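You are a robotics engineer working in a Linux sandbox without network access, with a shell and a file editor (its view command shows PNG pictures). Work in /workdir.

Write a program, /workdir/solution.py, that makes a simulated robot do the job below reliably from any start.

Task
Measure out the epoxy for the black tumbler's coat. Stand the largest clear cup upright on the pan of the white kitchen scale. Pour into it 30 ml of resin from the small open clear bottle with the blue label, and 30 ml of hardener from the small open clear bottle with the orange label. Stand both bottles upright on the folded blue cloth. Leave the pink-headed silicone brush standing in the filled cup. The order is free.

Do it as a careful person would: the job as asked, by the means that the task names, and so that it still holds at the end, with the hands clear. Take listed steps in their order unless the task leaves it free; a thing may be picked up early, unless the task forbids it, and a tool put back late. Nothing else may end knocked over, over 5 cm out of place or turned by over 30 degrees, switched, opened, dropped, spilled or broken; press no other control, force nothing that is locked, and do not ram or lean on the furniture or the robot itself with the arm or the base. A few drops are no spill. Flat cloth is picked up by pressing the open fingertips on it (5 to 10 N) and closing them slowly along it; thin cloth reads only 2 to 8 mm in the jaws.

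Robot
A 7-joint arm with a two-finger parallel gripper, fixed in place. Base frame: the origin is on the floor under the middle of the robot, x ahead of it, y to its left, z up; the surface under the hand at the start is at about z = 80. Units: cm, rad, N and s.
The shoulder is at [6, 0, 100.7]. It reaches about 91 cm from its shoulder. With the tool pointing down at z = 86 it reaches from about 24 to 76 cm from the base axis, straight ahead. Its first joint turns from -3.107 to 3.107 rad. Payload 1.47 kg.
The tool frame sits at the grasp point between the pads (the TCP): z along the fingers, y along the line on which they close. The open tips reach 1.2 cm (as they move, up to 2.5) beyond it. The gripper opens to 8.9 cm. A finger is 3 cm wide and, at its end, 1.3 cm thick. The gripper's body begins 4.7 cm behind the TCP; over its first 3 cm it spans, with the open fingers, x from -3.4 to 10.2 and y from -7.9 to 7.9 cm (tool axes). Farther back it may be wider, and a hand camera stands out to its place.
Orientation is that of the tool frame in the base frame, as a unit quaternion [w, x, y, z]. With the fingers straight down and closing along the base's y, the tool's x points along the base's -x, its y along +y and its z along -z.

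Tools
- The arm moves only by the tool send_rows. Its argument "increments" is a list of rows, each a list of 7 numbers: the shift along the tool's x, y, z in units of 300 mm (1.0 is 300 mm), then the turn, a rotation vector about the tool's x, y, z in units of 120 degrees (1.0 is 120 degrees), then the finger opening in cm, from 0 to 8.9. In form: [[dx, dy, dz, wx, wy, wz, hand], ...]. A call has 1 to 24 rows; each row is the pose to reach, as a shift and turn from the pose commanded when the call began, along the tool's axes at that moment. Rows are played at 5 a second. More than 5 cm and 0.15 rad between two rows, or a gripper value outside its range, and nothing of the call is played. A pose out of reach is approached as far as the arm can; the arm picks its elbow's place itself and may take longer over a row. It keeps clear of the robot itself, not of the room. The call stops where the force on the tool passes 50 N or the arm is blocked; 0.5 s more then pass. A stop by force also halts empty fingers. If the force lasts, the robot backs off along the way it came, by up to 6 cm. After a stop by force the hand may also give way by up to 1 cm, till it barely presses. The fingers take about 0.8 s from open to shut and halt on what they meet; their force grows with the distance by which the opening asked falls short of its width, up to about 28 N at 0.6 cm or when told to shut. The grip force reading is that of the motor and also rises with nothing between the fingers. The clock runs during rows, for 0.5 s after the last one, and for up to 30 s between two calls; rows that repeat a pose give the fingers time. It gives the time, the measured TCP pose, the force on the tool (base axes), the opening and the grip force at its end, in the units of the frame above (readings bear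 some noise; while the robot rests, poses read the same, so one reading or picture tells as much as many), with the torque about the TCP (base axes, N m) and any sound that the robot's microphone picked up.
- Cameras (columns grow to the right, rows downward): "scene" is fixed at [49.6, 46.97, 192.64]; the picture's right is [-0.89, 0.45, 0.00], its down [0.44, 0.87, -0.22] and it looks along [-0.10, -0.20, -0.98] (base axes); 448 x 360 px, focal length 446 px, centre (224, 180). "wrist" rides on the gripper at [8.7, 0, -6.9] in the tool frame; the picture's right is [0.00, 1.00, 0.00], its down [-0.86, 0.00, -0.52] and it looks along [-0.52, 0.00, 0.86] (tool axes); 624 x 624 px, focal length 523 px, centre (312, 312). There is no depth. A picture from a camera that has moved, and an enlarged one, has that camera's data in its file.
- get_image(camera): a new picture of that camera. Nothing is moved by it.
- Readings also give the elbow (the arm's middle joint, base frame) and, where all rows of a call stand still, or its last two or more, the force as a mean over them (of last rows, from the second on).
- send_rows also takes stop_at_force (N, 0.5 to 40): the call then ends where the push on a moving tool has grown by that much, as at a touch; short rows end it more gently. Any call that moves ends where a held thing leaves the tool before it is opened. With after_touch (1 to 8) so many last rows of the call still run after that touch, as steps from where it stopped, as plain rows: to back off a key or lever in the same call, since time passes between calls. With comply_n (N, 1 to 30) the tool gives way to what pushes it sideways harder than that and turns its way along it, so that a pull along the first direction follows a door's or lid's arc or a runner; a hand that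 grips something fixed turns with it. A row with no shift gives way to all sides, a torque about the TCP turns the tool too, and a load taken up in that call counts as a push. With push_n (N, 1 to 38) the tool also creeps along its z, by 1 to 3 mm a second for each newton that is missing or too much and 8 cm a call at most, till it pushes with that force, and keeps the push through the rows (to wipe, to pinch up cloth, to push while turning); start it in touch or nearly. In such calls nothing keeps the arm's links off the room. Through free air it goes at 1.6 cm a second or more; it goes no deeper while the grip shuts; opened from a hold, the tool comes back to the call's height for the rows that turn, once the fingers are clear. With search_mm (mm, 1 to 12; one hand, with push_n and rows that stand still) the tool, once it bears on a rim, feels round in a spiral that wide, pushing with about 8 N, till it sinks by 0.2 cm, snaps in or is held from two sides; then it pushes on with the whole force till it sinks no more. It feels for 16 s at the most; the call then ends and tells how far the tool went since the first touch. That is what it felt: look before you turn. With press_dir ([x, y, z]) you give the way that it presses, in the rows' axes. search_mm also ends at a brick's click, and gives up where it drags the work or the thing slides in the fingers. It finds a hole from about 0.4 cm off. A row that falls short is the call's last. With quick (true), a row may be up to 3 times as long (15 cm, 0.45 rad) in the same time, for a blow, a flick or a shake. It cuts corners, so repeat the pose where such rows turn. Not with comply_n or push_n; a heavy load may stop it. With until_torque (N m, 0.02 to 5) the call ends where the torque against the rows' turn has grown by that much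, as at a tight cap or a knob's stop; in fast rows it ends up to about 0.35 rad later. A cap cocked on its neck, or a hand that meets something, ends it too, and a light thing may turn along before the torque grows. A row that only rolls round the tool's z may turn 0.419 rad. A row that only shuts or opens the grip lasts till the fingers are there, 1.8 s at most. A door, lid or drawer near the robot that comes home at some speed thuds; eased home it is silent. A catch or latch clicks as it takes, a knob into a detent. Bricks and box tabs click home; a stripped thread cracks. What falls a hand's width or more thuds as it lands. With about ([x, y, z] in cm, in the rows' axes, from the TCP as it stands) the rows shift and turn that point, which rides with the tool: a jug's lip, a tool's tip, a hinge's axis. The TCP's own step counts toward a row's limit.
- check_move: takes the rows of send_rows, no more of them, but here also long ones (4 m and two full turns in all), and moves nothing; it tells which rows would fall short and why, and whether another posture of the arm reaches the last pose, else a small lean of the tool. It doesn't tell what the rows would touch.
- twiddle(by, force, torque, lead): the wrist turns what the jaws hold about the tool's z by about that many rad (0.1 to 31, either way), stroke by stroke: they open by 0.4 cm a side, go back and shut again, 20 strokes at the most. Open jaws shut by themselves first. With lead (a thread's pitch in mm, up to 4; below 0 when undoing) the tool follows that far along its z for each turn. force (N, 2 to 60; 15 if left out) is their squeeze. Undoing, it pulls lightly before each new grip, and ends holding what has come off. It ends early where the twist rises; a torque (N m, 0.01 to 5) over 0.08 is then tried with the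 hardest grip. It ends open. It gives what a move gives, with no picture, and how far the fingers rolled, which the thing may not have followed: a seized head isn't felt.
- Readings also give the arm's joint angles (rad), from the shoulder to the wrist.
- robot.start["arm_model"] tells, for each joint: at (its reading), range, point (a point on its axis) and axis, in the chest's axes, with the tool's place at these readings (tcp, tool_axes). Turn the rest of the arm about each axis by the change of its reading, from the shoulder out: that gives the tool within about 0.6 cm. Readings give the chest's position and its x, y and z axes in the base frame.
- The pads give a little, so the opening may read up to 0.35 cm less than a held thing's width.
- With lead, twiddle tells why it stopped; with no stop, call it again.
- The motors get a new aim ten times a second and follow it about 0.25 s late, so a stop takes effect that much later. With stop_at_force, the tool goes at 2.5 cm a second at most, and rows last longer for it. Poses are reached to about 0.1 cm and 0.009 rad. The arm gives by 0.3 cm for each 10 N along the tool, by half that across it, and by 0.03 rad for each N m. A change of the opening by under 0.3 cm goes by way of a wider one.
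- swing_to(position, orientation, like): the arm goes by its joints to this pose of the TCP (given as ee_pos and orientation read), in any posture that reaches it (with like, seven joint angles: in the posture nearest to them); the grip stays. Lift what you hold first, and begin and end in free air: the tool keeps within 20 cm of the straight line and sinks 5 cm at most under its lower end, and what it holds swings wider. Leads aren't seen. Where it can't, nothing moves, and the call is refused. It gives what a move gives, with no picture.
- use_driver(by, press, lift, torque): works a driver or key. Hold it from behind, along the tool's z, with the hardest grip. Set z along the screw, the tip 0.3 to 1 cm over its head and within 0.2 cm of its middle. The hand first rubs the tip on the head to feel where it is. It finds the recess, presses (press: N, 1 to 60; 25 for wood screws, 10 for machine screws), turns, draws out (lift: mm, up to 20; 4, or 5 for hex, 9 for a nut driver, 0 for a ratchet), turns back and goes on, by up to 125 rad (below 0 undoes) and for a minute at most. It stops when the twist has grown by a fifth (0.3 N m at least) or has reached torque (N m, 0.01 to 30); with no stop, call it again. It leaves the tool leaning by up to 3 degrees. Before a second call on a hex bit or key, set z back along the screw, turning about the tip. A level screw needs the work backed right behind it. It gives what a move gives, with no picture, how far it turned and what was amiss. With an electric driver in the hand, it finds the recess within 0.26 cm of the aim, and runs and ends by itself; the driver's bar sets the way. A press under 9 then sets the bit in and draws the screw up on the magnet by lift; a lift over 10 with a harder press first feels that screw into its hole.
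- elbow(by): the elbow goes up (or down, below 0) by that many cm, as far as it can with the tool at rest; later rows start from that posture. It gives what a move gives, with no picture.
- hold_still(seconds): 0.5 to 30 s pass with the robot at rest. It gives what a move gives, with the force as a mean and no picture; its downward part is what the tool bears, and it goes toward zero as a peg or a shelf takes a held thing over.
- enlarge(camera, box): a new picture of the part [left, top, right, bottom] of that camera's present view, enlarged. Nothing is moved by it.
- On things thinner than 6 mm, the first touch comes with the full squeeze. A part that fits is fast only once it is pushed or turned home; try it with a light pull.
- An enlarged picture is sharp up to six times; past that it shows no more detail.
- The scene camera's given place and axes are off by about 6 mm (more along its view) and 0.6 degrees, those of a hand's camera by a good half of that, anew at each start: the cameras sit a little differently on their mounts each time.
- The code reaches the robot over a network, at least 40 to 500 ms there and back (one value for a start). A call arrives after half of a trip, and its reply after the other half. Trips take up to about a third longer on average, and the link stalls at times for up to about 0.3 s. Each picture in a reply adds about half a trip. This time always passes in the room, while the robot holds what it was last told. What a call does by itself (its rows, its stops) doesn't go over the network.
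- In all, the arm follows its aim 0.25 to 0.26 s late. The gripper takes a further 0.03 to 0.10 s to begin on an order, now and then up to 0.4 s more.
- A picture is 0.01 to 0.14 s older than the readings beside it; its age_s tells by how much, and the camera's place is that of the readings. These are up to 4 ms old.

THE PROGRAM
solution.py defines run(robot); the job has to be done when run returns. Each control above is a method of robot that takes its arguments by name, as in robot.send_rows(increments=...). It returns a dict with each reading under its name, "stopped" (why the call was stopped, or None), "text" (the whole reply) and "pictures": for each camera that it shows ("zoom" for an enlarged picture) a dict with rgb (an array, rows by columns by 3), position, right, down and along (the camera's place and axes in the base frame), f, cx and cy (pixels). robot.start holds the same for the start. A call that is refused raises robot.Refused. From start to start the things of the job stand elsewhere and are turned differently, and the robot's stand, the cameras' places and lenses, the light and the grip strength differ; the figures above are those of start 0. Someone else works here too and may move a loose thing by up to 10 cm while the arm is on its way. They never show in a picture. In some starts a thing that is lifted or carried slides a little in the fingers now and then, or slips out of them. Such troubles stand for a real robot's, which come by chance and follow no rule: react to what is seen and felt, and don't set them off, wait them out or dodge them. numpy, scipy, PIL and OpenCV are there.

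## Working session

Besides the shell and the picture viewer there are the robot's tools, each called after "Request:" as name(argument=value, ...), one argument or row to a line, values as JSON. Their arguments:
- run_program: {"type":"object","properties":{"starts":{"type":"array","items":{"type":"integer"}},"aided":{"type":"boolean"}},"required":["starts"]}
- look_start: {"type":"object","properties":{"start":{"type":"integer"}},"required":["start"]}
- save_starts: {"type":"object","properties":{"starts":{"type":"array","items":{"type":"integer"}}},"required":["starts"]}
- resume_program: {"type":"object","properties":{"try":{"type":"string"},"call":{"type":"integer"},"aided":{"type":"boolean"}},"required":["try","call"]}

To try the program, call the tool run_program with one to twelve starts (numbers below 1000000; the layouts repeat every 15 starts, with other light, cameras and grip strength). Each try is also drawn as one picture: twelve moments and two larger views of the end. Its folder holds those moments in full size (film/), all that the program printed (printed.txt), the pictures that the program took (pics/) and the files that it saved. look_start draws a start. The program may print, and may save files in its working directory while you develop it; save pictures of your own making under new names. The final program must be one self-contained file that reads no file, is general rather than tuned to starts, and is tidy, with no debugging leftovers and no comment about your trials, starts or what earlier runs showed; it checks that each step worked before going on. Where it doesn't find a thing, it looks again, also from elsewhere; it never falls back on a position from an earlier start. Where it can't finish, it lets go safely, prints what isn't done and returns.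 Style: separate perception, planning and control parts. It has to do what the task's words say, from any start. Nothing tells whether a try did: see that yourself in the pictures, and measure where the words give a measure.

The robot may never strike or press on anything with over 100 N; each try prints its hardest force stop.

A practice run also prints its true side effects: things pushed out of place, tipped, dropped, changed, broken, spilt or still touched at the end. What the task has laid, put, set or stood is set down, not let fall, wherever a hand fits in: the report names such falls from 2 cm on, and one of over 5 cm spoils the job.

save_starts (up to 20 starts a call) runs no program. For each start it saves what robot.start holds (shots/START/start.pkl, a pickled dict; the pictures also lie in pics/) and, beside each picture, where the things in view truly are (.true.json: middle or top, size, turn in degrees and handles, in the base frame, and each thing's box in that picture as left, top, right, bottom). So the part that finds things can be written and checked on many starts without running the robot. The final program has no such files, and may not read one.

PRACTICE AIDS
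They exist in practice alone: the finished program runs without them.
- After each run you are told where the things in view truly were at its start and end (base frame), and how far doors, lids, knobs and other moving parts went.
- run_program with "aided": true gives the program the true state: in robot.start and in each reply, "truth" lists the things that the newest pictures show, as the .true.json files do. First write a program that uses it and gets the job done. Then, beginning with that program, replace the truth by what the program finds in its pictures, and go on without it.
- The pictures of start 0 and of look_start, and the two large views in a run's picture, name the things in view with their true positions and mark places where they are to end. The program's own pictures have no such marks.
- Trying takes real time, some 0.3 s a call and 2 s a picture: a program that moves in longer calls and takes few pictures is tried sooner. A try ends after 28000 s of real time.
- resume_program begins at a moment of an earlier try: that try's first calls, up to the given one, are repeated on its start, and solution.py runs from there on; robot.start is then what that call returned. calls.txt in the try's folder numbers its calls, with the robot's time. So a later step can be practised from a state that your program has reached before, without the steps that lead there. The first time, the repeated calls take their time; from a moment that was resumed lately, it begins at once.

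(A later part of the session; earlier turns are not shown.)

```bash
cd /workdir; for s in 84 89 96 98; do ls runs/034_start$s; mkdir -p dev/data/034_$s; cp -r runs/034_start$s/* dev/data/034_$s/; done; du -sh dev/data; cat dev/src/0_head.py dev/src/1_perception.py
```

```text
calls.txt
film
film.png
log.txt
pics
printed.txt
solution.py
calls.txt
film
film.png
log.txt
pics
printed.txt
solution.py
calls.txt
film
film.png
log.txt
pics
printed.txt
solution.py
calls.txt
film
film.png
log.txt
pics
printed.txt
solution.py
734M	dev/data
"""Measure 30 ml each of resin and hardener into the large cup on the kitchen scale.

The file has four parts: perception (pictures to places and readings), planning (places to
poses and paths), control (poses to robot calls) and the job, which ties them together.
Lengths are in cm and angles in rad; places are in the base frame unless a name says otherwise.
"""
from collections import namedtuple
from functools import lru_cache, partial
from itertools import product

import cv2
import numpy as np
from scipy.optimize import least_squares
from scipy.spatial.transform import Rotation

LABELS = {'resin': 'blue', 'hardener': 'orange'}
THINGS = ('scale', 'cloth', 'cup', 'resin', 'hardener', 'brush')

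# Sizes of the things. Heights are counted from the surface that a thing stands on.
TABLE_Z = 80.0
PAN_Z = TABLE_Z + 1.8
BUTTON_Z = PAN_Z + 0.1
CLOTH_Z = TABLE_Z + 2.0
CupShape = namedtuple('CupShape', 'height rim floor')
LARGE_CUP = CupShape(9.0, 4.13, 3.25)
SMALL_CUP = CupShape(6.6, 3.02, 2.35)
CUP_FLOOR = 0.4
BOTTLE_HEIGHT, BOTTLE_RADIUS, SHOULDER_HEIGHT, LIP_RADIUS = 13.8, 2.6, 11.2, 1.17
RING_HEIGHT, RING_INNER, RING_OUTER = 12.2, 1.12, 1.45
RING_EDGES = (0.14, 0.06, 0.30)  # over RING_HEIGHT: the outer edge, and the two ends of the hole
BRUSH_LENGTH, BRUSH_AXIS, HEAD_LENGTH, HEAD_WIDTH = 15.5, 0.5, 3.6, 1.9
CLOTH_SIDE = 15.5
SCALE_SIZE, SCALE_OFFSET = (17.0, 22.0), 1.8
DISPLAY_SIZE, BUTTON_RADIUS, BUTTON_OFFSET, PAN_OFFSET = (6.0, 2.4), 0.9, 5.5, 10.5

UP = np.array([0.0, 0.0, 1.0])
deg = np.radians

Pose = namedtuple('Pose', 'p R')


def level(angle):
    """The horizontal unit vector with this heading."""
    return np.array([np.cos(angle), np.sin(angle), 0.0])


def heading_of(vector):
    return float(np.arctan2(vector[1], vector[0]))


def at_height(place, z):
    return np.array([place[0], place[1], z], float)


def apart(a, b):
    """The horizontal distance between two places."""
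    return float(np.hypot(a[0] - b[0], a[1] - b[1]))


def turn(vector):
    return Rotation.from_rotvec(vector).as_matrix()


def turn_between(a, b):
    """The rotation vector, in the axes of a, that takes the orientation a to b."""
    return Rotation.from_matrix(a.T @ b).as_rotvec()


# ======================================================================================
# Perception
# ======================================================================================

Sighting = namedtuple('Sighting', 'place heading score tilt', defaults=[0.0])
# How a thing sits in the hand: a point of it in the tool frame, and the hand's pitch that has it as it stood.
Hold = namedtuple('Hold', 'point pitch')


def remounted(eye, axes, mount):
    """A camera's place and axes after a shift and a turn on its mount, both in its own axes."""
    return eye + mount[:3] @ axes, turn(mount[3:]).T @ axes


class View:
    """A picture with its camera. Its layers are log ratios, which hardly depend on the light."""

    def __init__(self, picture, mount=np.zeros(6)):
        axes = np.array([picture[k] for k in ('right', 'down', 'along')], float)
        self.eye, self.axes = remounted(np.array(picture['position'], float), axes, mount)
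        self.focal = float(picture['f'])
        self.centre = np.array([picture['cx'], picture['cy']], float) - 0.5
        log = np.log(np.asarray(picture['rgb'], np.float32) + 8)
        light = log.mean(2)
        red, green, blue = np.moveaxis(log - np.median(log[light >= np.percentile(light, 60)], 0), 2, 0)
        self.grey = (red + green + blue) / 3
        self.colours = {'blue': blue - red,
                        'orange': 1.6 * np.minimum(red - green, green - blue + 0.1),
                        'pink': np.minimum(red - green, 2.5 * (blue - green)),
                        'green': green - (red + blue) / 2}
        self.lit = cv2.erode((self.grey > -0.75).astype(np.float32), np.ones((7, 7)))

    def project(self, points):
        local = (np.asarray(points, float) - self.eye) @ self.axes.T
        return self.centre + self.focal * local[..., :2] / np.maximum(local[..., 2:], 1e-3)

    def on_plane(self, pixel, z):
        ray = np.append((np.asarray(pixel, float) - self.centre) / self.focal, 1) @ self.axes
        return self.eye + ray * (z - self.eye[2]) / min(ray[2], -1e-3)

    def sample(self, layer, points, outside=np.nan):
        """The layer's values where a two-dimensional array of points is seen."""
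        pixels = np.clip(self.project(points), -9, 9999).astype(np.float32)
        return cv2.remap(layer, pixels[..., 0], pixels[..., 1], cv2.INTER_LINEAR, borderValue=float(outside))

    def aim(self, z):
        """The point of the plane z that the picture's middle shows."""
        return self.on_plane(self.centre, z)


def flat_grid(centre, half, resolution, heading=np.pi / 2):
    """Points of a level patch as seen from above, with the heading pointing to its top."""
    xs, ys = (np.arange(-round(h * resolution), round(h * resolution) + 1) / resolution
              for h in np.broadcast_to(half, 2))
    return centre + xs[None, :, None] * level(heading - np.pi / 2) - ys[:, None, None] * level(heading)


def polar_grid(centre, radii, count=48):
    angles = np.arange(count) * 2 * np.pi / count
    return centre + np.stack([np.cos(angles), np.sin(angles), 0 * angles], 1)[:, None] * radii[None, :, None]


def ring_kernel(inner, outer, resolution, reach):
    x, y = flat_grid(np.zeros(3), reach, resolution)[..., :2].transpose(2, 0, 1)
    radius = np.hypot(x, y)
    kernel = np.clip(np.minimum(radius - inner if inner else 9, outer - radius) * resolution + 0.5, 0, 1)
    return (kernel / kernel.sum()).astype(np.float32), np.arctan2(y, x)


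def peaks(score, least, spacing, count=6):
    """The (row, column) of the highest local maxima."""
    size = 2 * int(spacing) + 1
    rows, columns = np.nonzero((score >= cv2.dilate(score, np.ones((size, size)))) & (score > least))
    order = np.argsort(-score[rows, columns])[:count]
    return list(zip(rows[order], columns[order]))


def fit_circle(points, guess):
    """Centre, radius and the distances of the points from the circle; strays have little say."""
    def misses(x):
        return np.hypot(*(points[:, :2] - x[:2]).T) - x[2]
    fit = least_squares(misses, [guess[0], guess[1], np.median(misses([guess[0], guess[1], 0]))],
                        loss='cauchy', f_scale=0.04)
    return at_height(fit.x, guess[2]), fit.x[2], np.abs(fit.fun)


def blobs(mask, grid, resolution):
    """The points of each connected patch of a mask, with its area."""
    count, labels, stats, _ = cv2.connectedComponentsWithStats(mask.astype(np.uint8))
    return [(grid[labels == k], stats[k, cv2.CC_STAT_AREA] / resolution ** 2)
            for k in range(1, count) if stats[k, cv2.CC_STAT_AREA] > 2 * resolution ** 2]


def bounding_box(points):
    """Middle, length, width and heading of the length of the smallest rectangle round level points."""
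    middle, (a, b), angle = cv2.minAreaRect(points[:, :2].astype(np.float32))
    return at_height(middle, points[0, 2]), max(a, b), min(a, b), deg(angle) + (np.pi / 2 if b > a else 0)


def find_bottles(view, colour, floor, around, half):
    """Upright bottles, found by the neck ring that has their label's colour."""
    resolution, layer = 8, view.colours[colour]
    grid = flat_grid(at_height(around, floor + RING_HEIGHT), half, resolution)
    patch = np.clip(view.sample(layer, grid, 0), 0, 0.9)
    band, inside, outside = (cv2.filter2D(patch, -1, ring_kernel(a, b, resolution, 2.2)[0])
                             for a, b in ((RING_INNER, RING_OUTER), (0, 0.9), (1.7, 2.1)))
    found = []
    for peak in peaks(band - (inside + outside) / 2, 0.1, resolution):
        centre, radii = grid[peak], np.arange(0.75, 1.9, 0.025)
        for _ in range(2):
            rays = polar_grid(centre, radii)
            profile = np.nan_to_num(view.sample(layer, rays))
            rise = profile - np.maximum(profile[:, :4].mean(1), profile[:, -4:].mean(1))[:, None]
            seen = (rise.max(1) > 0.15) & (profile.max(1) > 0.35)
            if seen.mean() < 0.45:
                break
            weight = np.maximum(rise - 0.4 * rise.max(1, keepdims=True), 0)[seen][..., None]
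            centre, radius, misses = fit_circle((rays[seen] * weight).sum(1) / weight.sum(1), centre)
        else:
            share = np.sum(misses < 0.08) / len(seen)
            if share > 0.42 and abs(radius - (RING_INNER + RING_OUTER) / 2) < 0.13:
                found.append(Sighting(at_height(centre, floor), 0.0, share))
    return found


def circle_score(view, grid, radius, resolution):
    """For each grid point, the share of a circle round it along which the picture has an edge."""
    patch = cv2.GaussianBlur(view.sample(view.grey, grid, 0), (0, 0), 0.8)
    valid = cv2.erode(view.sample(view.lit, grid, 0), np.ones((5, 5)))
    gx, gy = (cv2.Sobel(patch, -1, *order) / 8 for order in ((1, 0), (0, 1)))
    weight = valid / (gx * gx + gy * gy + 0.005 ** 2)
    kernel, angle = ring_kernel(radius - 0.17, radius + 0.17, resolution, radius + 0.4)
    return (cv2.filter2D((gx * gx - gy * gy) * weight, -1, kernel * np.cos(2 * angle).astype(np.float32))
            - cv2.filter2D(2 * gx * gy * weight, -1, kernel * np.sin(2 * angle).astype(np.float32)))


def circle_edges(view, centre, radius, reach):
    """Points across a circle, ray by ray, and how sharply the picture bends at each."""
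    rays = polar_grid(centre, radius + np.arange(-reach - 0.12, reach + 0.13, 0.02), 288)
    profile, lit = (cv2.blur(view.sample(layer, rays, 0), (3, 8))[::8] for layer in (view.grey, view.lit))
    bend = np.abs(profile[:, 6:-6] - (profile[:, :-12] + profile[:, 12:]) / 2)
    bend *= np.minimum(lit[:, :-12], lit[:, 12:]) > 0.99
    return rays[::8, 6:-6], bend


def circle_share(view, centre, radius):
    """The share of a circle along which its edge stands out from what is near it."""
    _, edge = circle_edges(view, centre, radius, 0.9)
    middle = edge.shape[1] // 2
    on = edge[:, middle - 5:middle + 6].max(1)
    off = np.percentile(np.delete(edge, np.s_[middle - 14:middle + 15], 1), 80, axis=1)
    return float(np.mean(on > np.maximum(2.2 * off, 0.006)))


def find_cups(view, shape, floor, around, half, empty=True):
    """Upright clear cups of one size, found by the circles of the rim and, if empty, the floor."""
    resolution = 8
    grid = flat_grid(at_height(around, floor + shape.height), half, resolution)
    rim = circle_score(view, grid, shape.rim, resolution)
    base = circle_score(view, grid - UP * (shape.height - CUP_FLOOR), shape.floor, resolution)
    score = 0.7 * rim + 0.3 * cv2.dilate(base, np.ones((3, 3)))
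    found = []
    for peak in peaks(np.where(rim > 0.15, score, 0).astype(np.float32), 0.17, 2 * resolution):
        rays, edge = circle_edges(view, grid[peak], shape.rim, 0.25)
        points = rays[np.arange(len(rays)), edge.argmax(1)][edge.max(1) > 0.006]
        if len(points) < len(rays) / 2:
            continue
        centre, radius, _ = fit_circle(points, grid[peak])
        top = circle_share(view, centre, radius)
        bottom = circle_share(view, at_height(centre, floor + CUP_FLOOR), shape.floor) if empty else top - 0.25
        if abs(radius - shape.rim) < 0.22 and top > 0.5 and bottom > 0.35:
            found.append(Sighting(at_height(centre, floor), 0.0, (2 * top + bottom) / 3))
    return found


def cup_frame(cup):
    """The middle of the large cup's foot, and the turn that took it from upright to how it is."""
    R, half = turn(level(cup.heading + np.pi / 2) * cup.tilt), LARGE_CUP.height / 2
    middle = max((LARGE_CUP.floor + 0.15) * np.sin(cup.tilt) + half * np.cos(cup.tilt),
                 (LARGE_CUP.rim + 0.07) * np.sin(cup.tilt) - half * np.cos(cup.tilt))
    return Pose(cup.place + middle * UP - half * R[:, 2], R)


def edge_directions(view, blur):
    """Two layers that hold the direction of the picture's edges as a doubled angle, whatever their strength."""
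    gx, gy = (cv2.Sobel(cv2.GaussianBlur(view.grey, (0, 0), 1.2), -1, *order) / 8 for order in ((1, 0), (0, 1)))
    weight = view.lit / (gx * gx + gy * gy + 0.006 ** 2)
    return [cv2.GaussianBlur(layer * weight, (0, 0), blur) for layer in (gy * gy - gx * gx, -2 * gx * gy)]


def lying_score(view, edges, places, heading, tilt):
    """For each place, how well the edges run along the rim, foot and both sides of a cup lying there."""
    foot, R = cup_frame(Sighting(places[:, None], heading, 0.0, tilt))
    side = np.cross(R[:, 2], foot - view.eye)
    side /= np.linalg.norm(side, axis=2, keepdims=True)
    top = np.cross(side, R[:, 2])

    def wall(share, angle):
        radius = LARGE_CUP.floor + 0.05 + share * (LARGE_CUP.rim - LARGE_CUP.floor)
        return foot + share * LARGE_CUP.height * R[:, 2] + radius * (np.cos(angle) * side + np.sin(angle) * top)

    def match(points):
        stroke = np.diff(view.project(points), axis=1)
        double = 2 * np.arctan2(stroke[..., 1], stroke[..., 0])
        first, second = (view.sample(layer, (points[:, 1:] + points[:, :-1]) / 2, 0) for layer in edges)
        return np.mean(first * np.cos(double) + second * np.sin(double), axis=1)

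    around, along = np.linspace(0, 2 * np.pi, 19)[:, None], np.linspace(0, 1, 7)[:, None]
    parts = [match(wall(*part)) for part in ((1, around), (along, 0), (along, np.pi), (0, around))]
    return (np.mean(parts, 0) + np.min(parts[:3], 0)) / 2


def find_lying_cups(view, around, half):
    """The large cup on its side, flat or propped up: the place under its middle, its mouth's heading and its tilt."""
    dots_per_cm = view.focal / np.linalg.norm(around - view.eye)
    grid, turns = flat_grid(around, half, 1.5), list(product(deg(np.arange(0, 360, 12)), deg([72, 85])))
    rough, fair, fine = (edge_directions(view, max(blur * dots_per_cm, 1)) for blur in (0.3, 0.15, 0.04))
    scores = np.array([lying_score(view, rough, grid.reshape(-1, 3), *each) for each in turns], np.float32)
    scores = scores.reshape(-1, *grid.shape[:2])
    found = []
    for peak in peaks(scores.max(0), 0.08, 2, 5):
        heading, tilt = turns[scores.argmax(0)[peak]]
        cup = Sighting(grid[peak], heading, 0.0, tilt)
        for edges, step, pace in ((fair, 0.3, deg(3)), (fair, 0.2, deg(2)), (fine, 0.06, deg(1))):
            places = flat_grid(cup.place, 4 * step, 1 / step).reshape(-1, 3)
            for heading, tilt in product(cup.heading + pace * np.arange(-3, 4), cup.tilt + pace * np.arange(-4, 5, 2)):
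                fits = lying_score(view, edges, places, heading, tilt)
                if fits.max() > cup.score:
                    cup = Sighting(places[fits.argmax()], heading, fits.max(), tilt)
        found.append(cup)
    return [cup for cup in found if cup.score > 0.5]


def within(points, middle, heading, size):
    """Which of the points lie in a level rectangle of this width and length."""
    offsets = (points - middle) @ np.column_stack([level(heading - np.pi / 2), level(heading)])
    return np.all(np.abs(offsets) < np.asarray(size) / 2, axis=-1)


def cloth_pieces(view, around, half):
    """The points and areas of what is in sight of the blue cloth, which things before it may cut up; largest first."""
    resolution = 4
    grid = flat_grid(at_height(around, CLOTH_Z), half, resolution)
    mask = (view.sample(view.colours['blue'], grid, 0) > 0.6).astype(np.uint8)
    pieces = blobs(cv2.morphologyEx(mask, cv2.MORPH_OPEN, np.ones((5, 5))), grid, resolution)
    pieces.sort(key=lambda piece: -piece[1])
    return pieces if pieces and pieces[0][1] > 45 else []


def find_cloths(view, around, half):
    """The folded cloth; the score is the share of it that the parts in sight span."""
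    pieces = cloth_pieces(view, around, half)
    near = [points for points, area in pieces if area > 8 and apart(points.mean(0), pieces[0][0].mean(0)) < 13]
    for points in (np.vstack(near), near[0]) if near else ():
        middle, length, _, heading = bounding_box(points)
        if length < CLOTH_SIDE + 3:
            span = cv2.contourArea(cv2.convexHull(points[:, :2].astype(np.float32)))
            return [Sighting(middle, heading, span / CLOTH_SIDE ** 2)]
    return []


def shows_cloth_moved(view, cloth):
    """Whether a good piece of the cloth is seen outside its known outline."""
    return any(area * np.mean(~within(points, cloth.place, cloth.heading, CLOTH_SIDE + 3)) > 15
               for points, area in cloth_pieces(view, cloth.place, 22)[:1])


def find_brushes(view, floor, around, half):
    """The lying brush: the place of its tip, and the heading from the handle to the tip."""
    resolution = 10
    grid = flat_grid(at_height(around, floor + BRUSH_AXIS + 0.2), half, resolution)
    found = []
    for points, area in blobs(view.sample(view.colours['pink'], grid, 0) > 0.3, grid, resolution):
        middle, length, width, axis = bounding_box(points)
        if abs(length - HEAD_LENGTH) > 0.8 or not 0.9 < width < HEAD_WIDTH + 0.6 or area < 0.7 * length * width:
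            continue
        trials = []
        for heading in np.add.outer([axis, axis + np.pi], deg(np.arange(-9, 9.1, 0.5))).ravel():
            strip = flat_grid(at_height(middle, floor + BRUSH_AXIS) - 7.5 * level(heading), (1, 5), 10, heading)
            across = np.nan_to_num(view.sample(view.grey, strip))
            ridge = across[:, 8:13].mean(1) - (across[:, 3:6].min(1) + across[:, 15:18].min(1)) / 2
            trials.append((float(np.clip(ridge, -0.3, 0.3).mean()), heading))
        score, heading = max(trials)
        if score > 0.06:
            found.append(Sighting(at_height(middle + level(heading) * HEAD_LENGTH / 2, floor), heading, score))
    return found


def display_greenness(view, button, heading):
    """How much greener the display would be than its frame, if the scale had this heading."""
    display = at_height(button, PAN_Z) - BUTTON_OFFSET * level(heading - np.pi / 2)
    half = np.array(DISPLAY_SIZE) / 2
    inner, outer = (view.sample(view.colours['green'], flat_grid(display, size, 8, heading), 0).mean()
                    for size in (half, half + 0.5))
    return (inner - outer) / (1 - np.prod(half) / np.prod(half + 0.5))


def find_scales(view, around, half):
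    """The scale: the middle of its pan, and the heading from the display to the pan."""
    resolution = 6
    grid = flat_grid(at_height(around, BUTTON_Z), half, resolution)
    patch = np.clip(view.sample(view.grey, grid, -1), -1, 0.3)
    disc, halo = (cv2.filter2D(patch, -1, ring_kernel(a, b, resolution, 1.7)[0]) for a, b in ((0, 0.85), (1.1, 1.5)))
    found = []
    for peak in peaks(halo - disc, 0.3, resolution, 10):
        rays = polar_grid(grid[peak], np.arange(0.6, 1.3, 0.02))
        slope = np.diff(cv2.blur(np.nan_to_num(view.sample(view.grey, rays)), (5, 1)), axis=1)
        button, radius, misses = fit_circle(rays[np.arange(len(rays)), slope.argmax(1)], grid[peak])
        if abs(radius - BUTTON_RADIUS) > 0.15 or np.mean(misses < 0.1) < 0.7:
            continue
        greenness = partial(display_greenness, view, button)
        heading = max(deg(np.arange(0, 360, 5)), key=greenness)
        heading = max(heading + deg(np.arange(-4, 4.1, 0.5)), key=greenness)
        pan = button - BUTTON_OFFSET * level(heading - np.pi / 2) + PAN_OFFSET * level(heading)
        scale = Sighting(at_height(pan, PAN_Z), heading, 0.0)
        likeness = display_text(view, scale)[1] if 0.02 < greenness(heading) < 0.15 else 0.0
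        if likeness > 0.55:
            found.append(scale._replace(score=likeness))
    return found


def button_of(scale):
    return at_height(display_of(scale) + BUTTON_OFFSET * level(scale.heading - np.pi / 2), BUTTON_Z)


def display_of(scale):
    return scale.place - PAN_OFFSET * level(scale.heading)


def fit_mount(looks):
    """The camera's error on its mount, from (view, scale) pairs that should all show the scale in one place."""
    def misses(x):
        rows = [x[:3] / 0.25, x[3:6] / deg(0.35)]
        for view, scale in looks:
            eye, axes = remounted(view.eye, view.axes, x[:6])
            marks = np.array([button_of(scale), display_of(scale)])
            rays = (marks - view.eye) @ view.axes.T @ axes
            button, display = eye + rays * (marks[:, 2:] - eye[2]) / rays[:, 2:]
            rows += [(button[:2] - x[6:8]) / 0.025, [np.cross(level(x[8]), button - display)[2] / 0.04]]
        return np.concatenate(rows)
    scale = looks[0][1]
    fit = least_squares(misses, [0, 0, 0, 0, 0, 0, *button_of(scale)[:2], scale.heading - np.pi / 2])
    return fit.x[:6] if np.abs(fit.fun[6:]).max() < 5 else None
```

```bash
cd /workdir; cat dev/src/2_reading.py dev/src/3_planning.py
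```

```text
# The display's type face: 22 rows of 16 dots, in a cell of 1.2 by 1.65 cm.
GLYPHS = {
    '0': '000007e01ff03ff83c7c3c3c783c783e783e781e781e781e781e783e783e783c3c3c3c7c3ff81ff00fe00000',
    '1': '000003e00fe01fe03fe039e021e001e001e001e001e001e001e001e001e001e001e001e03ffe3ffe3ffe0000',
    '2': '000007e01ff83ffc3e3c7c3e381e003e003c007c00f801f003e007c00f801f003e003c007ffe7ffe7ffe0000',
    '3': '000007e01ff83ffc7c7c783c383c003c003c01f803f003f003fc003c001e001e781e7c3e7ffc3ffc1ff00180',
    '4': '000000f800f801f803f803f807f80f780e781e783c7838787878707cffffffff7fff00780078007800380000',
    '5': '00003ffc3ffc3ffc3c003c003c003c003ff03ffc3ffc7c3e001e001e001e001e781e7c3e3ffc1ff80ff00000',
    '6': '000003e00ff81ffc3e3c3c1c3c00780078407bf87ffc7f7c7c3e781e781e781e3c1e3c3e1ffc1ffc07f00080',
    '7': '00007ffe7ffe7ffe003e003c0038007800f000f001e001e003c003c007c0078007800f800f800f000f000000',
    '8': '000007f01ffc3ffc3c3e3c1e3c1e3c1e3e3c1ffc0ff81ffc3e3e3c1e781f781f7c1f7c1e3e7e1ffc0ff80000',
    '9': '00000fe01ff03ff87c7c783c783e781e781e783e7c3e3ffe3ffe0fde001e001c183c7c7c3ff81ff00fe00000',
    'g': '0f8e1ffe3ffe3c3e7c1e781e781e781e781e781e781e7c1e3e3e3ffe1fde031e001e181e3c3e3ffc1ff803e0',
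}
DOT, GLYPH_PITCH, TEXT_RESOLUTION, TEXT_HALF = 0.075, 1.22, 20, np.array([2.8, 1.1])


def without_shading(patch):
    return patch - cv2.GaussianBlur(patch, (0, 0), 0.25 * TEXT_RESOLUTION)


@lru_cache(maxsize=None)
def text_template(grams):
    """The display's text for this weight, dark on light, with its shading removed."""
    digits = str(grams)
    size = 0.927 if len(digits) > 2 else 1.0
    left = -(len(digits) + 0.62) * GLYPH_PITCH / 2
    cells = [(digit, left + k * GLYPH_PITCH, -0.24) for k, digit in enumerate(digits)]
    cells.append(('g', left + (len(digits) + 0.5) * GLYPH_PITCH, 0.18))
    x, y = flat_grid(np.zeros(3), TEXT_HALF, TEXT_RESOLUTION)[..., :2].astype(np.float32).transpose(2, 0, 1)
    ink = np.zeros_like(x)
    for glyph, across, down in cells:
        dots = np.unpackbits(np.frombuffer(bytes.fromhex(GLYPHS[glyph]), np.uint8)).reshape(22, 16)
        ink += cv2.remap(dots.astype(np.float32), (x / size - across) / DOT + 7.5,
                         (-y / size - down) / DOT + 10.5, cv2.INTER_LINEAR)
    return without_shading(-cv2.GaussianBlur(ink, (0, 0), 0.9))


def display_text(view, scale):
    """The weight whose text is most like the display's, that likeness, and its lead over similar texts."""
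    grid = flat_grid(display_of(scale), TEXT_HALF + 0.8, TEXT_RESOLUTION, scale.heading)
    patch = without_shading(cv2.GaussianBlur(view.sample(view.grey, grid, 0), (0, 0), 0.6))
    limit = np.percentile(np.abs(patch), 96)
    patch = np.clip(patch, -limit, limit)
    matches = [cv2.minMaxLoc(cv2.matchTemplate(patch, text_template(grams), cv2.TM_CCOEFF_NORMED))[1::2]
               for grams in range(200)]
    best, *rivals = sorted(range(200), key=lambda grams: -matches[grams][0])[:12]
    likeness, (column, row) = matches[best]
    template = text_template(best)
    text = patch[row:row + template.shape[0], column:column + template.shape[1]]
    gain = max(np.sum(text * template) / np.sum(template ** 2), 1e-6)
    differences = [template - text_template(rival) for rival in rivals]
    lead = min(1 + 2 * np.sum((text / gain - template) * each) / np.sum(each ** 2) for each in differences)
    return best, likeness, lead


def read_display(view, scale):
    """The grams that the scale shows, or None where the text is not clear enough."""
    grams, likeness, lead = display_text(view, scale)
    return grams if likeness > 0.75 and lead > 0.35 else None


def slant_of(ring):
    """The pitch of a held bottle whose axis runs through the TCP and this middle of its neck ring."""
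    return np.arctan2(-ring[2], ring[0])


def fit_ring(eye, rays):
    """Centre and pitch of the neck ring whose outline the rays graze, and the share of them that do."""
    def misses(x, pitch):
        axis = np.array([np.cos(pitch), 0, -np.sin(pitch)])
        offsets = [eye - edge for edge in x[:3] + np.outer(RING_EDGES, axis)]
        outer, bottom, top = (np.linalg.norm(offset - rays * (offset @ axis / (rays @ axis))[:, None], axis=1)
                              for offset in offsets)
        return np.maximum(outer - RING_OUTER, LIP_RADIUS - np.maximum(bottom, top))
    middle = rays.mean(0)
    guess = eye + middle * RING_OUTER / np.percentile(np.linalg.norm(rays - middle, axis=1), 75)
    rough = least_squares(lambda x: misses(x, slant_of(x)), guess, loss='soft_l1', f_scale=0.03).x
    fit = least_squares(lambda x: misses(x, x[3]) - x[4], [*rough, slant_of(rough), 0], loss='cauchy', f_scale=0.02)
    return fit.x[:3], fit.x[3], np.mean(np.abs(fit.fun) < 0.025)


def held_bottle(view, colour, hand):
    """How a bottle sits in the hand, or None. Its neck ring is a cone, so the ring's hole shifts as it tilts."""
    layer = cv2.GaussianBlur(view.colours[colour], (0, 0), 1.2)
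    strongest = cv2.dilate(cv2.GaussianBlur(layer, (0, 0), 2), np.ones((21, 21)))
    mask = layer > np.maximum(0.45 * strongest, 0.2)
    _, labels, stats, _ = cv2.connectedComponentsWithStats(mask.astype(np.uint8))
    for k in np.nonzero(stats[1:, cv2.CC_STAT_AREA] > 3500)[0] + 1:
        outlines = cv2.findContours((labels == k).astype(np.uint8), cv2.RETR_LIST, cv2.CHAIN_APPROX_NONE)[0]
        pixels = np.vstack(outlines)[::4, 0]
        pixels = pixels[np.all((pixels > 1) & (pixels < np.array(labels.shape[::-1]) - 2), 1)]
        if len(pixels) > 120:
            rays = np.column_stack([(pixels - view.centre) / view.focal, np.ones(len(pixels))]) @ view.axes
            centre, pitch, share = fit_ring((view.eye - hand.p) @ hand.R, rays @ hand.R)
            if share > 0.7 and 0 < centre[0] < 7 and abs(centre[1]) < 0.9 and abs(pitch - slant_of(centre)) < deg(11):
                return Hold(centre * [1, 0, 1], pitch)
    return None


def held_head(view, hand):
    """The rear end of a held brush's head in the tool frame, judged by its width, or None."""
    count, labels, stats, _ = cv2.connectedComponentsWithStats((view.colours['pink'] > 0.3).astype(np.uint8))
    if count < 2 or stats[1:, cv2.CC_STAT_AREA].max() < 1500:
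        return None
    mask = labels == 1 + stats[1:, cv2.CC_STAT_AREA].argmax()
    rear = np.nonzero(mask.sum(1) > 15)[0].max()
    width = mask[max(0, rear - 70):rear].sum(1).max()
    pixel = np.array([np.nonzero(mask[rear])[0].mean(), rear])
    ray = np.append((pixel - view.centre) / view.focal, 1) @ view.axes
    head = (view.eye + ray * view.focal * HEAD_WIDTH / width - hand.p) @ hand.R
    return head if abs(head[1]) < 2 and np.linalg.norm(head) < 14 else None


def shows_pink(view, place, radius):
    """Whether a piece of the brush's head is seen within a level circle."""
    spots = flat_grid(place, radius, 10)
    inside = np.linalg.norm(spots - place, axis=2) < radius
    return np.sum(inside & (view.sample(view.colours['pink'], spots, 0) > 0.15)) > 60


class World:
    """Where the things were last seen."""

    def __init__(self):
        self.things = {}
        self.lost = set()
        self.small_cups = []
        self.cup_may_lie = False
        self.mount = np.zeros(6)
        self.scene_mount = np.zeros(6)

    def lies_on(self, name, place, margin=0.0):
        """Whether a place is on the scale or the cloth, at least the margin inside its outline."""
        if name not in self.things:
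            return False
        middle, heading = self.things[name][:2]
        size = (CLOTH_SIDE, CLOTH_SIDE)
        if name == 'scale':
            middle, size = middle - SCALE_OFFSET * level(heading), SCALE_SIZE
        return bool(within(place, middle, heading, np.array(size) - 2 * margin))

    def floor_at(self, place):
        return PAN_Z if self.lies_on('scale', place) else CLOTH_Z if self.lies_on('cloth', place) else TABLE_Z

    def on_any_floor(self, find):
        """What a finder shows on the table, the pan and the cloth."""
        return [one for floor in (TABLE_Z, PAN_Z, CLOTH_Z) for one in find(floor) if self.floor_at(one.place) == floor]

    def sightings(self, view, name):
        around = view.aim(TABLE_Z + 6)
        half = min(35.0, 0.9 * np.linalg.norm(around - view.eye))
        if name == 'scale':
            return find_scales(view, around, half)
        if name == 'cloth':
            return find_cloths(view, around, half + 5)
        if name == 'brush':
            return self.on_any_floor(lambda floor: find_brushes(view, floor, around, half))
        if name in LABELS:
            return self.on_any_floor(lambda floor: find_bottles(view, LABELS[name], floor, around, half))
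        found = self.on_any_floor(lambda floor: find_cups(view, LARGE_CUP, floor, around, half, floor != PAN_Z))
        if not found and self.cup_may_lie:
            found = find_lying_cups(view, at_height(around, TABLE_Z), min(half, 18))
            for base in self.things.keys() & {'scale', 'cloth'}:
                found += find_lying_cups(view, self.things[base].place, 5)
        return found

    def believes(self, name, sighting):
        """A sighting far from a thing's last place counts only if it is the better one or the thing is lost."""
        known = self.things.get(name)
        return (known is None or name in self.lost or apart(sighting.place, known.place) < 15
                or sighting.score > known.score)

    def update(self, view, names):
        """Look for these things in a view; gives the names of those that it shows whole."""
        seen = set()
        for name in names:
            believed = [one for one in self.sightings(view, name) if self.believes(name, one)]
            best = max(believed, key=lambda one: one.score, default=None)
            if best is None:
                continue
            if name != 'cloth' or best.score > 0.8:
                seen.add(name)
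            if name in seen or name in self.lost:
                self.things[name] = best
            if name == 'cup':
                self.cup_may_lie = best.tilt > 0
        self.lost -= seen
        return seen

    def align_scene(self, view):
        """Shift the fixed camera so that it shows the cloth where the hand's camera does."""
        cloth = self.things['cloth']
        for seen in find_cloths(view, cloth.place, 22):
            if seen.score > 0.88 and apart(seen.place, cloth.place) < 3.5:
                self.scene_mount[:3] = view.axes @ (cloth.place - seen.place)

    def note_small_cups(self, view):
        for cup in find_cups(view, SMALL_CUP, TABLE_Z, view.aim(TABLE_Z + 6), 30):
            others = [self.things[name].place for name in ('cup', *LABELS) if name in self.things]
            if cup.score > 0.6 and all(apart(cup.place, other) > 5 for other in others):
                self.small_cups = [old for old in self.small_cups if apart(old, cup.place) > 4] + [cup.place]

    def obstacles(self, but):
        """Upright cylinders (place, radius, top) round the tall things other than the named one."""
        found = [(place, SMALL_CUP.rim, TABLE_Z + SMALL_CUP.height) for place in self.small_cups]
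        for name, (place, *_) in self.things.items():
            if name == 'cup' and name != but:
                found.append((place, LARGE_CUP.rim, place[2] + LARGE_CUP.height))
            elif name in LABELS and name != but:
                found.append((place, BOTTLE_RADIUS, place[2] + SHOULDER_HEIGHT))
                found.append((place, RING_OUTER, place[2] + BOTTLE_HEIGHT))
        return found


# ======================================================================================
# Planning
# ======================================================================================

SHOULDER = np.array([6.0, 0.0, 0.0])
CRUISE_Z = TABLE_Z + 25.0
CAMERA_DOWN = deg(59)
WIDE_OPEN = 8.9
BOTTLE_PITCH, BOTTLE_GRIP = deg(30), 7.5
BRUSH_PITCH, BRUSH_GRIP, BRUSH_LEAN = deg(72), 12.2, deg(28)
PAD_CORNER = np.array([-1.5, 0.0, 2.45])

# A way to take or leave a thing: the hand's pose there, the vector from it to where the hand
# waits, the opening of the fingers round the thing, and how awkward it is for the arm.
Approach = namedtuple('Approach', 'pose back opening cost')


def bearing(place):
    return heading_of(place - SHOULDER)


def hand_turn(heading, pitch):
    """The fingers point along the heading and this far below the horizon, with the camera above."""
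    z = level(heading) * np.cos(pitch) - UP * np.sin(pitch)
    x = level(heading) * np.sin(pitch) + UP * np.cos(pitch)
    return np.column_stack([x, np.cross(z, x), z])


def hand_heading(pose):
    return heading_of(np.cross(UP, pose.R[:, 1]))


def hand_pitch(pose):
    return float(np.arctan2(-pose.R[2, 2], pose.R[2, 0]))


def swerve_of(pose):
    """How far the hand's heading is turned from the arm's."""
    return (hand_heading(pose) - bearing(pose.p) + np.pi) % (2 * np.pi) - np.pi


def shifted(pose, vector):
    return Pose(pose.p + vector, pose.R)


def aloft(pose):
    return Pose(at_height(pose.p, max(pose.p[2], CRUISE_Z)), pose.R)


def line(start, end, step=3.5, swivel=0.12):
    """Poses along the straight line, no farther from each other than the step and the swivel."""
    vector = turn_between(start.R, end.R)
    count = int(np.ceil(max(np.linalg.norm(end.p - start.p) / step, np.linalg.norm(vector) / swivel, 1)))
    return [Pose(start.p + (end.p - start.p) * share, start.R @ turn(vector * share))
            for share in np.arange(1, count + 1) / count]


def view_pose(target, z, swerve=0.0, pitch=CAMERA_DOWN):
    """A pose within easy reach from which the camera looks down on the target."""
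    heading = bearing(target) + swerve
    place = target - 6.0 * level(heading)
    reach = np.clip(apart(place, SHOULDER), 41, 70)
    return Pose(at_height(SHOULDER + reach * level(bearing(place)), z), hand_turn(heading, pitch))


def search_poses():
    """Views of the workplace: first one sweep over it, then its sides, its near and its far part."""
    rounds = [((85, 57, 29, 1), 52, 54), ((-27, 110), 52, 54), ((95, 71, 43, 15, -13), 42, 59),
              ((-10, 15, 40, 65, 90), 64, 48)]
    return [[Pose(at_height(SHOULDER + reach * level(deg(angle)), TABLE_Z + 38), hand_turn(deg(angle), deg(pitch)))
             for angle in angles] for angles, reach, pitch in rounds]


def calibration_poses(scale):
    """Views of the scale's button from differently turned hands, near and far, in several parts of the picture."""
    poses = []
    for swerve, height, ahead, aside in ((-70, 24, 5, 0), (-35, 42, 12, 12), (0, 24, 6, 3), (35, 42, 12, -12),
                                         (70, 24, 0, 0)):
        heading = bearing(scale.place) + deg(swerve)
        target = button_of(scale) - ahead * level(heading) + aside * level(heading + np.pi / 2)
        poses.append(view_pose(target, TABLE_Z + height, deg(swerve)))
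    return poses


def box_points(xs, ys, zs):
    return np.array(list(product(*(np.linspace(a, b, int(np.ceil((b - a) / 2.2)) + 1) for a, b in (xs, ys, zs)))))


@lru_cache(maxsize=None)
def hand_points(opening):
    """Points in the tool frame that fill the fingers, the gripper's body and the wrist."""
    gap = opening / 2
    fingers = [box_points((-1.5, 1.5), ys, (-4.7, 2.4)) for ys in ((gap, gap + 1.4), (-gap - 1.4, -gap))]
    return np.vstack(fingers + [box_points((-3.4, 10.2), (-7.9, 7.9), (-7.7, -4.7)),
                                box_points((-7, 5), (-6, 6), (-19, -11)),
                                box_points((-9, -3), (-10, 10), (-28, -23))])


def room(points, obstacles):
    """The least distance from the points to the obstacles; below zero where they overlap."""
    least = np.inf
    for place, radius, top in obstacles:
        side, above = np.hypot(*(points[:, :2] - place[:2]).T) - radius, points[:, 2] - top
        least = min(least, np.where((side > 0) & (above > 0), np.hypot(side, above), np.maximum(side, above)).min())
    return least


def ranked(approaches, obstacles):
    """The approaches with the best first: room round the hand counts most, then ease."""
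    def cost(approach):
        points = hand_points(approach.opening) @ approach.pose.R.T + approach.pose.p
        gap = room(np.vstack([points + approach.back * share for share in (0, 0.33, 0.67, 1)]), obstacles)
        return approach.cost + max(0.0, 3.0 - gap) ** 2
    return sorted(approaches, key=cost)


def rim_pinches(cup):
    """Pinches of the upright cup's wall at the rim, with the pads leaning as the wall does."""
    for swerve, pitch, side in product(range(-80, 81, 20), (65, 50, 80), (1, -1)):
        heading = bearing(cup.place) + deg(swerve)
        place = cup.place + side * 3.9 * level(heading - np.pi / 2) - 0.5 * level(heading) + 8.6 * UP
        pose = Pose(place, turn(level(heading) * side * deg(5)) @ hand_turn(heading, deg(pitch)))
        yield Approach(pose, 7 * UP, 4.0, abs(swerve) / 50 + abs(pitch - 65) / 20)


def body_grasps(cup):
    """Grasps round the cup's body that come from the side and a little from above, once the cup is upright."""
    foot, R = cup_frame(cup)
    for roll, (pitch, height) in product((0, 10, -10, 20, -20), ((25, 6.2), (18, 5.8))):
        heading = (cup.heading if cup.tilt else bearing(cup.place)) + deg(roll)
        pose = Pose(foot + R @ (height * UP - 0.6 * level(heading)), R @ hand_turn(heading, deg(pitch)))
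        yield Approach(pose, -7 * pose.R[:, 2], WIDE_OPEN, 8 + abs(roll) / 15 + abs(pitch - 25) / 10)


def cup_grasps(cup):
    """A lying cup is taken by its body; so is one that stands too far off for a pinch."""
    return [*([] if cup.tilt else rim_pinches(cup)), *body_grasps(cup)]


def cup_landings(cup, grasp, pan):
    """Ways to stand the cup, which was taken with this grasp, upright on the pan."""
    foot, R = cup_frame(cup)
    hand = Pose(R.T @ (grasp.pose.p - foot), R.T @ grasp.pose.R)
    for swerve in range(-80, 81, 10):
        yaw = turn(UP * (bearing(pan) + deg(swerve) - hand_heading(hand)))
        pose = Pose(pan + yaw @ hand.p, yaw @ hand.R)
        if grasp.opening == WIDE_OPEN:
            yield Approach(pose, -7 * pose.R[:, 2], grasp.opening, abs(abs(swerve) - 40) / 30)
        else:
            yield Approach(pose, 7 * UP, grasp.opening, abs(deg(swerve) - swerve_of(grasp.pose)) + abs(swerve) / 100)


def side_cost(swerve, side):
    """A nearly level hand is best turned well aside, where the wrist is not stretched, and stays on its side."""
    return abs(abs(swerve) - 50) / 30 + (2.5 if swerve * side < 0 else 0)


def bottle_grasps(bottle, scale):
    """Grasps round the bottle's body, if possible from the side away from the scale."""
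    side = np.sign(bearing(scale.place) - bearing(bottle.place))
    for swerve in (*range(-90, -29, 10), *range(30, 91, 10)):
        R = hand_turn(bearing(bottle.place) + deg(swerve), BOTTLE_PITCH)
        yield Approach(Pose(bottle.place + BOTTLE_GRIP * UP, R), -9 * R[:, 2], 7.6, side_cost(swerve, side))


def bottle_point(hold, height, forward=0.0):
    """The point of a held bottle at this height over its foot and this far before its axis, in the tool frame."""
    return hold.point + np.array([forward, 0, height - RING_HEIGHT]) @ hand_turn(0, hold.pitch)


def bottle_landings(hold, cloth, side, taken):
    """Ways to stand the held bottle on the cloth; the first bottle leaves the nearer places free."""
    spots = [(k, 4.9 if k % 2 else 3.8, 0.0) for k in range(8)] + [(k, 6.5, 4.0) for k in range(1, 8, 2)]
    for (k, distance, edgy), swerve in product(spots, (*range(-80, -29, 10), *range(30, 81, 10))):
        offset = distance * level(cloth.heading + k * np.pi / 4)
        spot = cloth.place + offset
        if all(apart(spot, other) > 2 * BOTTLE_RADIUS + 1.2 for other in taken):
            R = hand_turn(bearing(spot) + deg(swerve), hold.pitch)
            far = offset @ level(bearing(spot) + deg(70)) * (-1 if taken else 1)
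            yield Approach(Pose(spot - R @ bottle_point(hold, 0), R), -9 * R[:, 2], 7.6,
                           side_cost(swerve, side) + edgy - far / 4)


def pour_headings(scale, side):
    """Headings for pouring, best first. Near the scale's own, the hand's camera sees the display through the cup."""
    def cost(heading):
        swerve = np.degrees(heading - bearing(scale.place))
        return (abs(np.degrees(abs(heading - scale.heading)) - 25) / 10 + max(0, 27 - abs(swerve)) / 4
                + (3 if swerve * side < 0 else 0))
    return sorted(bearing(scale.place) + deg([*range(-60, -19, 4), *range(20, 61, 4)]), key=cost)


class Spout(namedtuple('Spout', 'hold cup heading')):
    """Poses of the hand that tilt a held bottle forward over the cup. Tilts are in degrees."""

    REST = 9

    def pose(self, tilt, closer=0.0):
        """The lip comes in over the cup as the bottle tilts."""
        before = np.interp(tilt, (0, 30, 50, 65, 75), (9.0, 6.0, 3.5, 2.0, 1.5)) - closer
        above = np.interp(tilt, (0, 30, 50, 65, 78, 90), (16.0, 11.5, 7.5, 5.0, 3.4, 2.6)) - closer / 2
        lip = self.cup - before * level(self.heading) + (LARGE_CUP.height + above) * UP
        R = hand_turn(self.heading, self.hold.pitch + deg(tilt))
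        return Pose(lip - R @ bottle_point(self.hold, BOTTLE_HEIGHT, LIP_RADIUS), R)

    def tilt_of(self, hand):
        return np.degrees(hand_pitch(hand) - self.hold.pitch)

    def path(self, hand, tilt):
        start = self.tilt_of(hand)
        return [self.pose(each) for each in np.linspace(start, tilt, int(abs(tilt - start) / 5) + 2)[1:]]

    def pulse(self, tilt):
        """One short pour, which ends at rest where the camera sees the display through the cup's wall."""
        rest = tilt - self.REST
        return ([self.pose(tilt - less) for less in (6, 4, 2, *[0] * 11, 4)]
                + [self.pose(rest, closer) for closer in (0, 0.5, *[1.0] * 7)])


def brush_grasp(brush):
    """A pinch of the handle with the pads' lowest corner on the surface; the hand comes from over the head."""
    R, ahead = hand_turn(brush.heading, BRUSH_PITCH), level(brush.heading)
    return Approach(Pose(brush.place - BRUSH_GRIP * ahead - R @ PAD_CORNER, R), 6 * UP + 3.5 * ahead, 3.4, 0.0)


def brush_departure(brush, obstacles):
    """The sideways part of the brush's lift: head first, where nothing stands in the way."""
    ahead = level(brush.heading)
    way = brush.place + np.outer(np.arange(-BRUSH_LENGTH, 7.1, 1.5), ahead)
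    return 7 * ahead if room(way, obstacles) > 2 else np.zeros(3)


def brush_route(hold, cup, heading):
    """The held brush's tip goes in over the rim and down to the cup's floor, while the brush rises to its lean."""
    poses = []
    for height, lean in ((LARGE_CUP.height + 2.5, BRUSH_LEAN + deg(22)), (5.5, BRUSH_LEAN + deg(8)),
                         (CUP_FLOOR + 1.8, BRUSH_LEAN), (CUP_FLOOR + 0.3, BRUSH_LEAN)):
        R = hand_turn(heading, hold.pitch + np.pi / 2 - lean)
        poses.append(Pose(cup + 1.9 * level(heading) + height * UP - R @ hold.point, R))
    return poses


class Dose:
    """Chooses the tilt, in degrees, of each short pour, and learns from the scale at which tilt the flow begins."""

    FLOW, DEGREES_PER_GRAM = 0.75, 0.15

    def __init__(self, grams):
        self.target, self.tare, self.poured = grams, None, 0
        self.onset, self.flowing = 84.0, False
        self.unseen = 0.0  # grams that may be in the cup although the scale does not show them yet

    @property
    def missing(self):
        return self.target - self.poured

    @property
    def done(self):
        return self.missing < 0.7

    @property
    def portion(self):
        """The grams that the next pour is to give."""
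        rest = self.missing - self.unseen
        return max(rest, 1.0) if rest <= 3.5 else min(12 if self.flowing else 7, 0.65 * rest)

    def excess(self, grams):
        """How far past the onset a pour must go to give these grams: the level sinks, and the lip acts as a weir."""
        return self.DEGREES_PER_GRAM * (self.poured + self.unseen + grams / 2) + (grams / self.FLOW) ** (2 / 3)

    def next_tilt(self):
        return self.onset + self.excess(self.portion)

    def learn(self, tilt, shown):
        """Take in the reading after a pour. The first low one may lag behind, and the one after it may count two
        pours, so neither tells of the onset."""
        grams = shown - self.tare - self.poured
        short = grams < 0.4 * self.portion
        if short == (self.unseen > 0):
            error = tilt - self.excess(max(grams, 0.3)) - self.onset
            self.onset += min(error * (0.7 if self.flowing else 1), 1.5 if self.missing > 12 else 0.9)
        self.unseen = min(self.unseen + self.portion, self.missing) - grams if short else 0.0
        self.flowing = self.flowing or grams > 2
        self.poured += grams

    def distrust(self, degrees):
        """The bottle's tilt may be this much more than it is taken to be."""
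        self.onset -= degrees
        self.flowing = False
```

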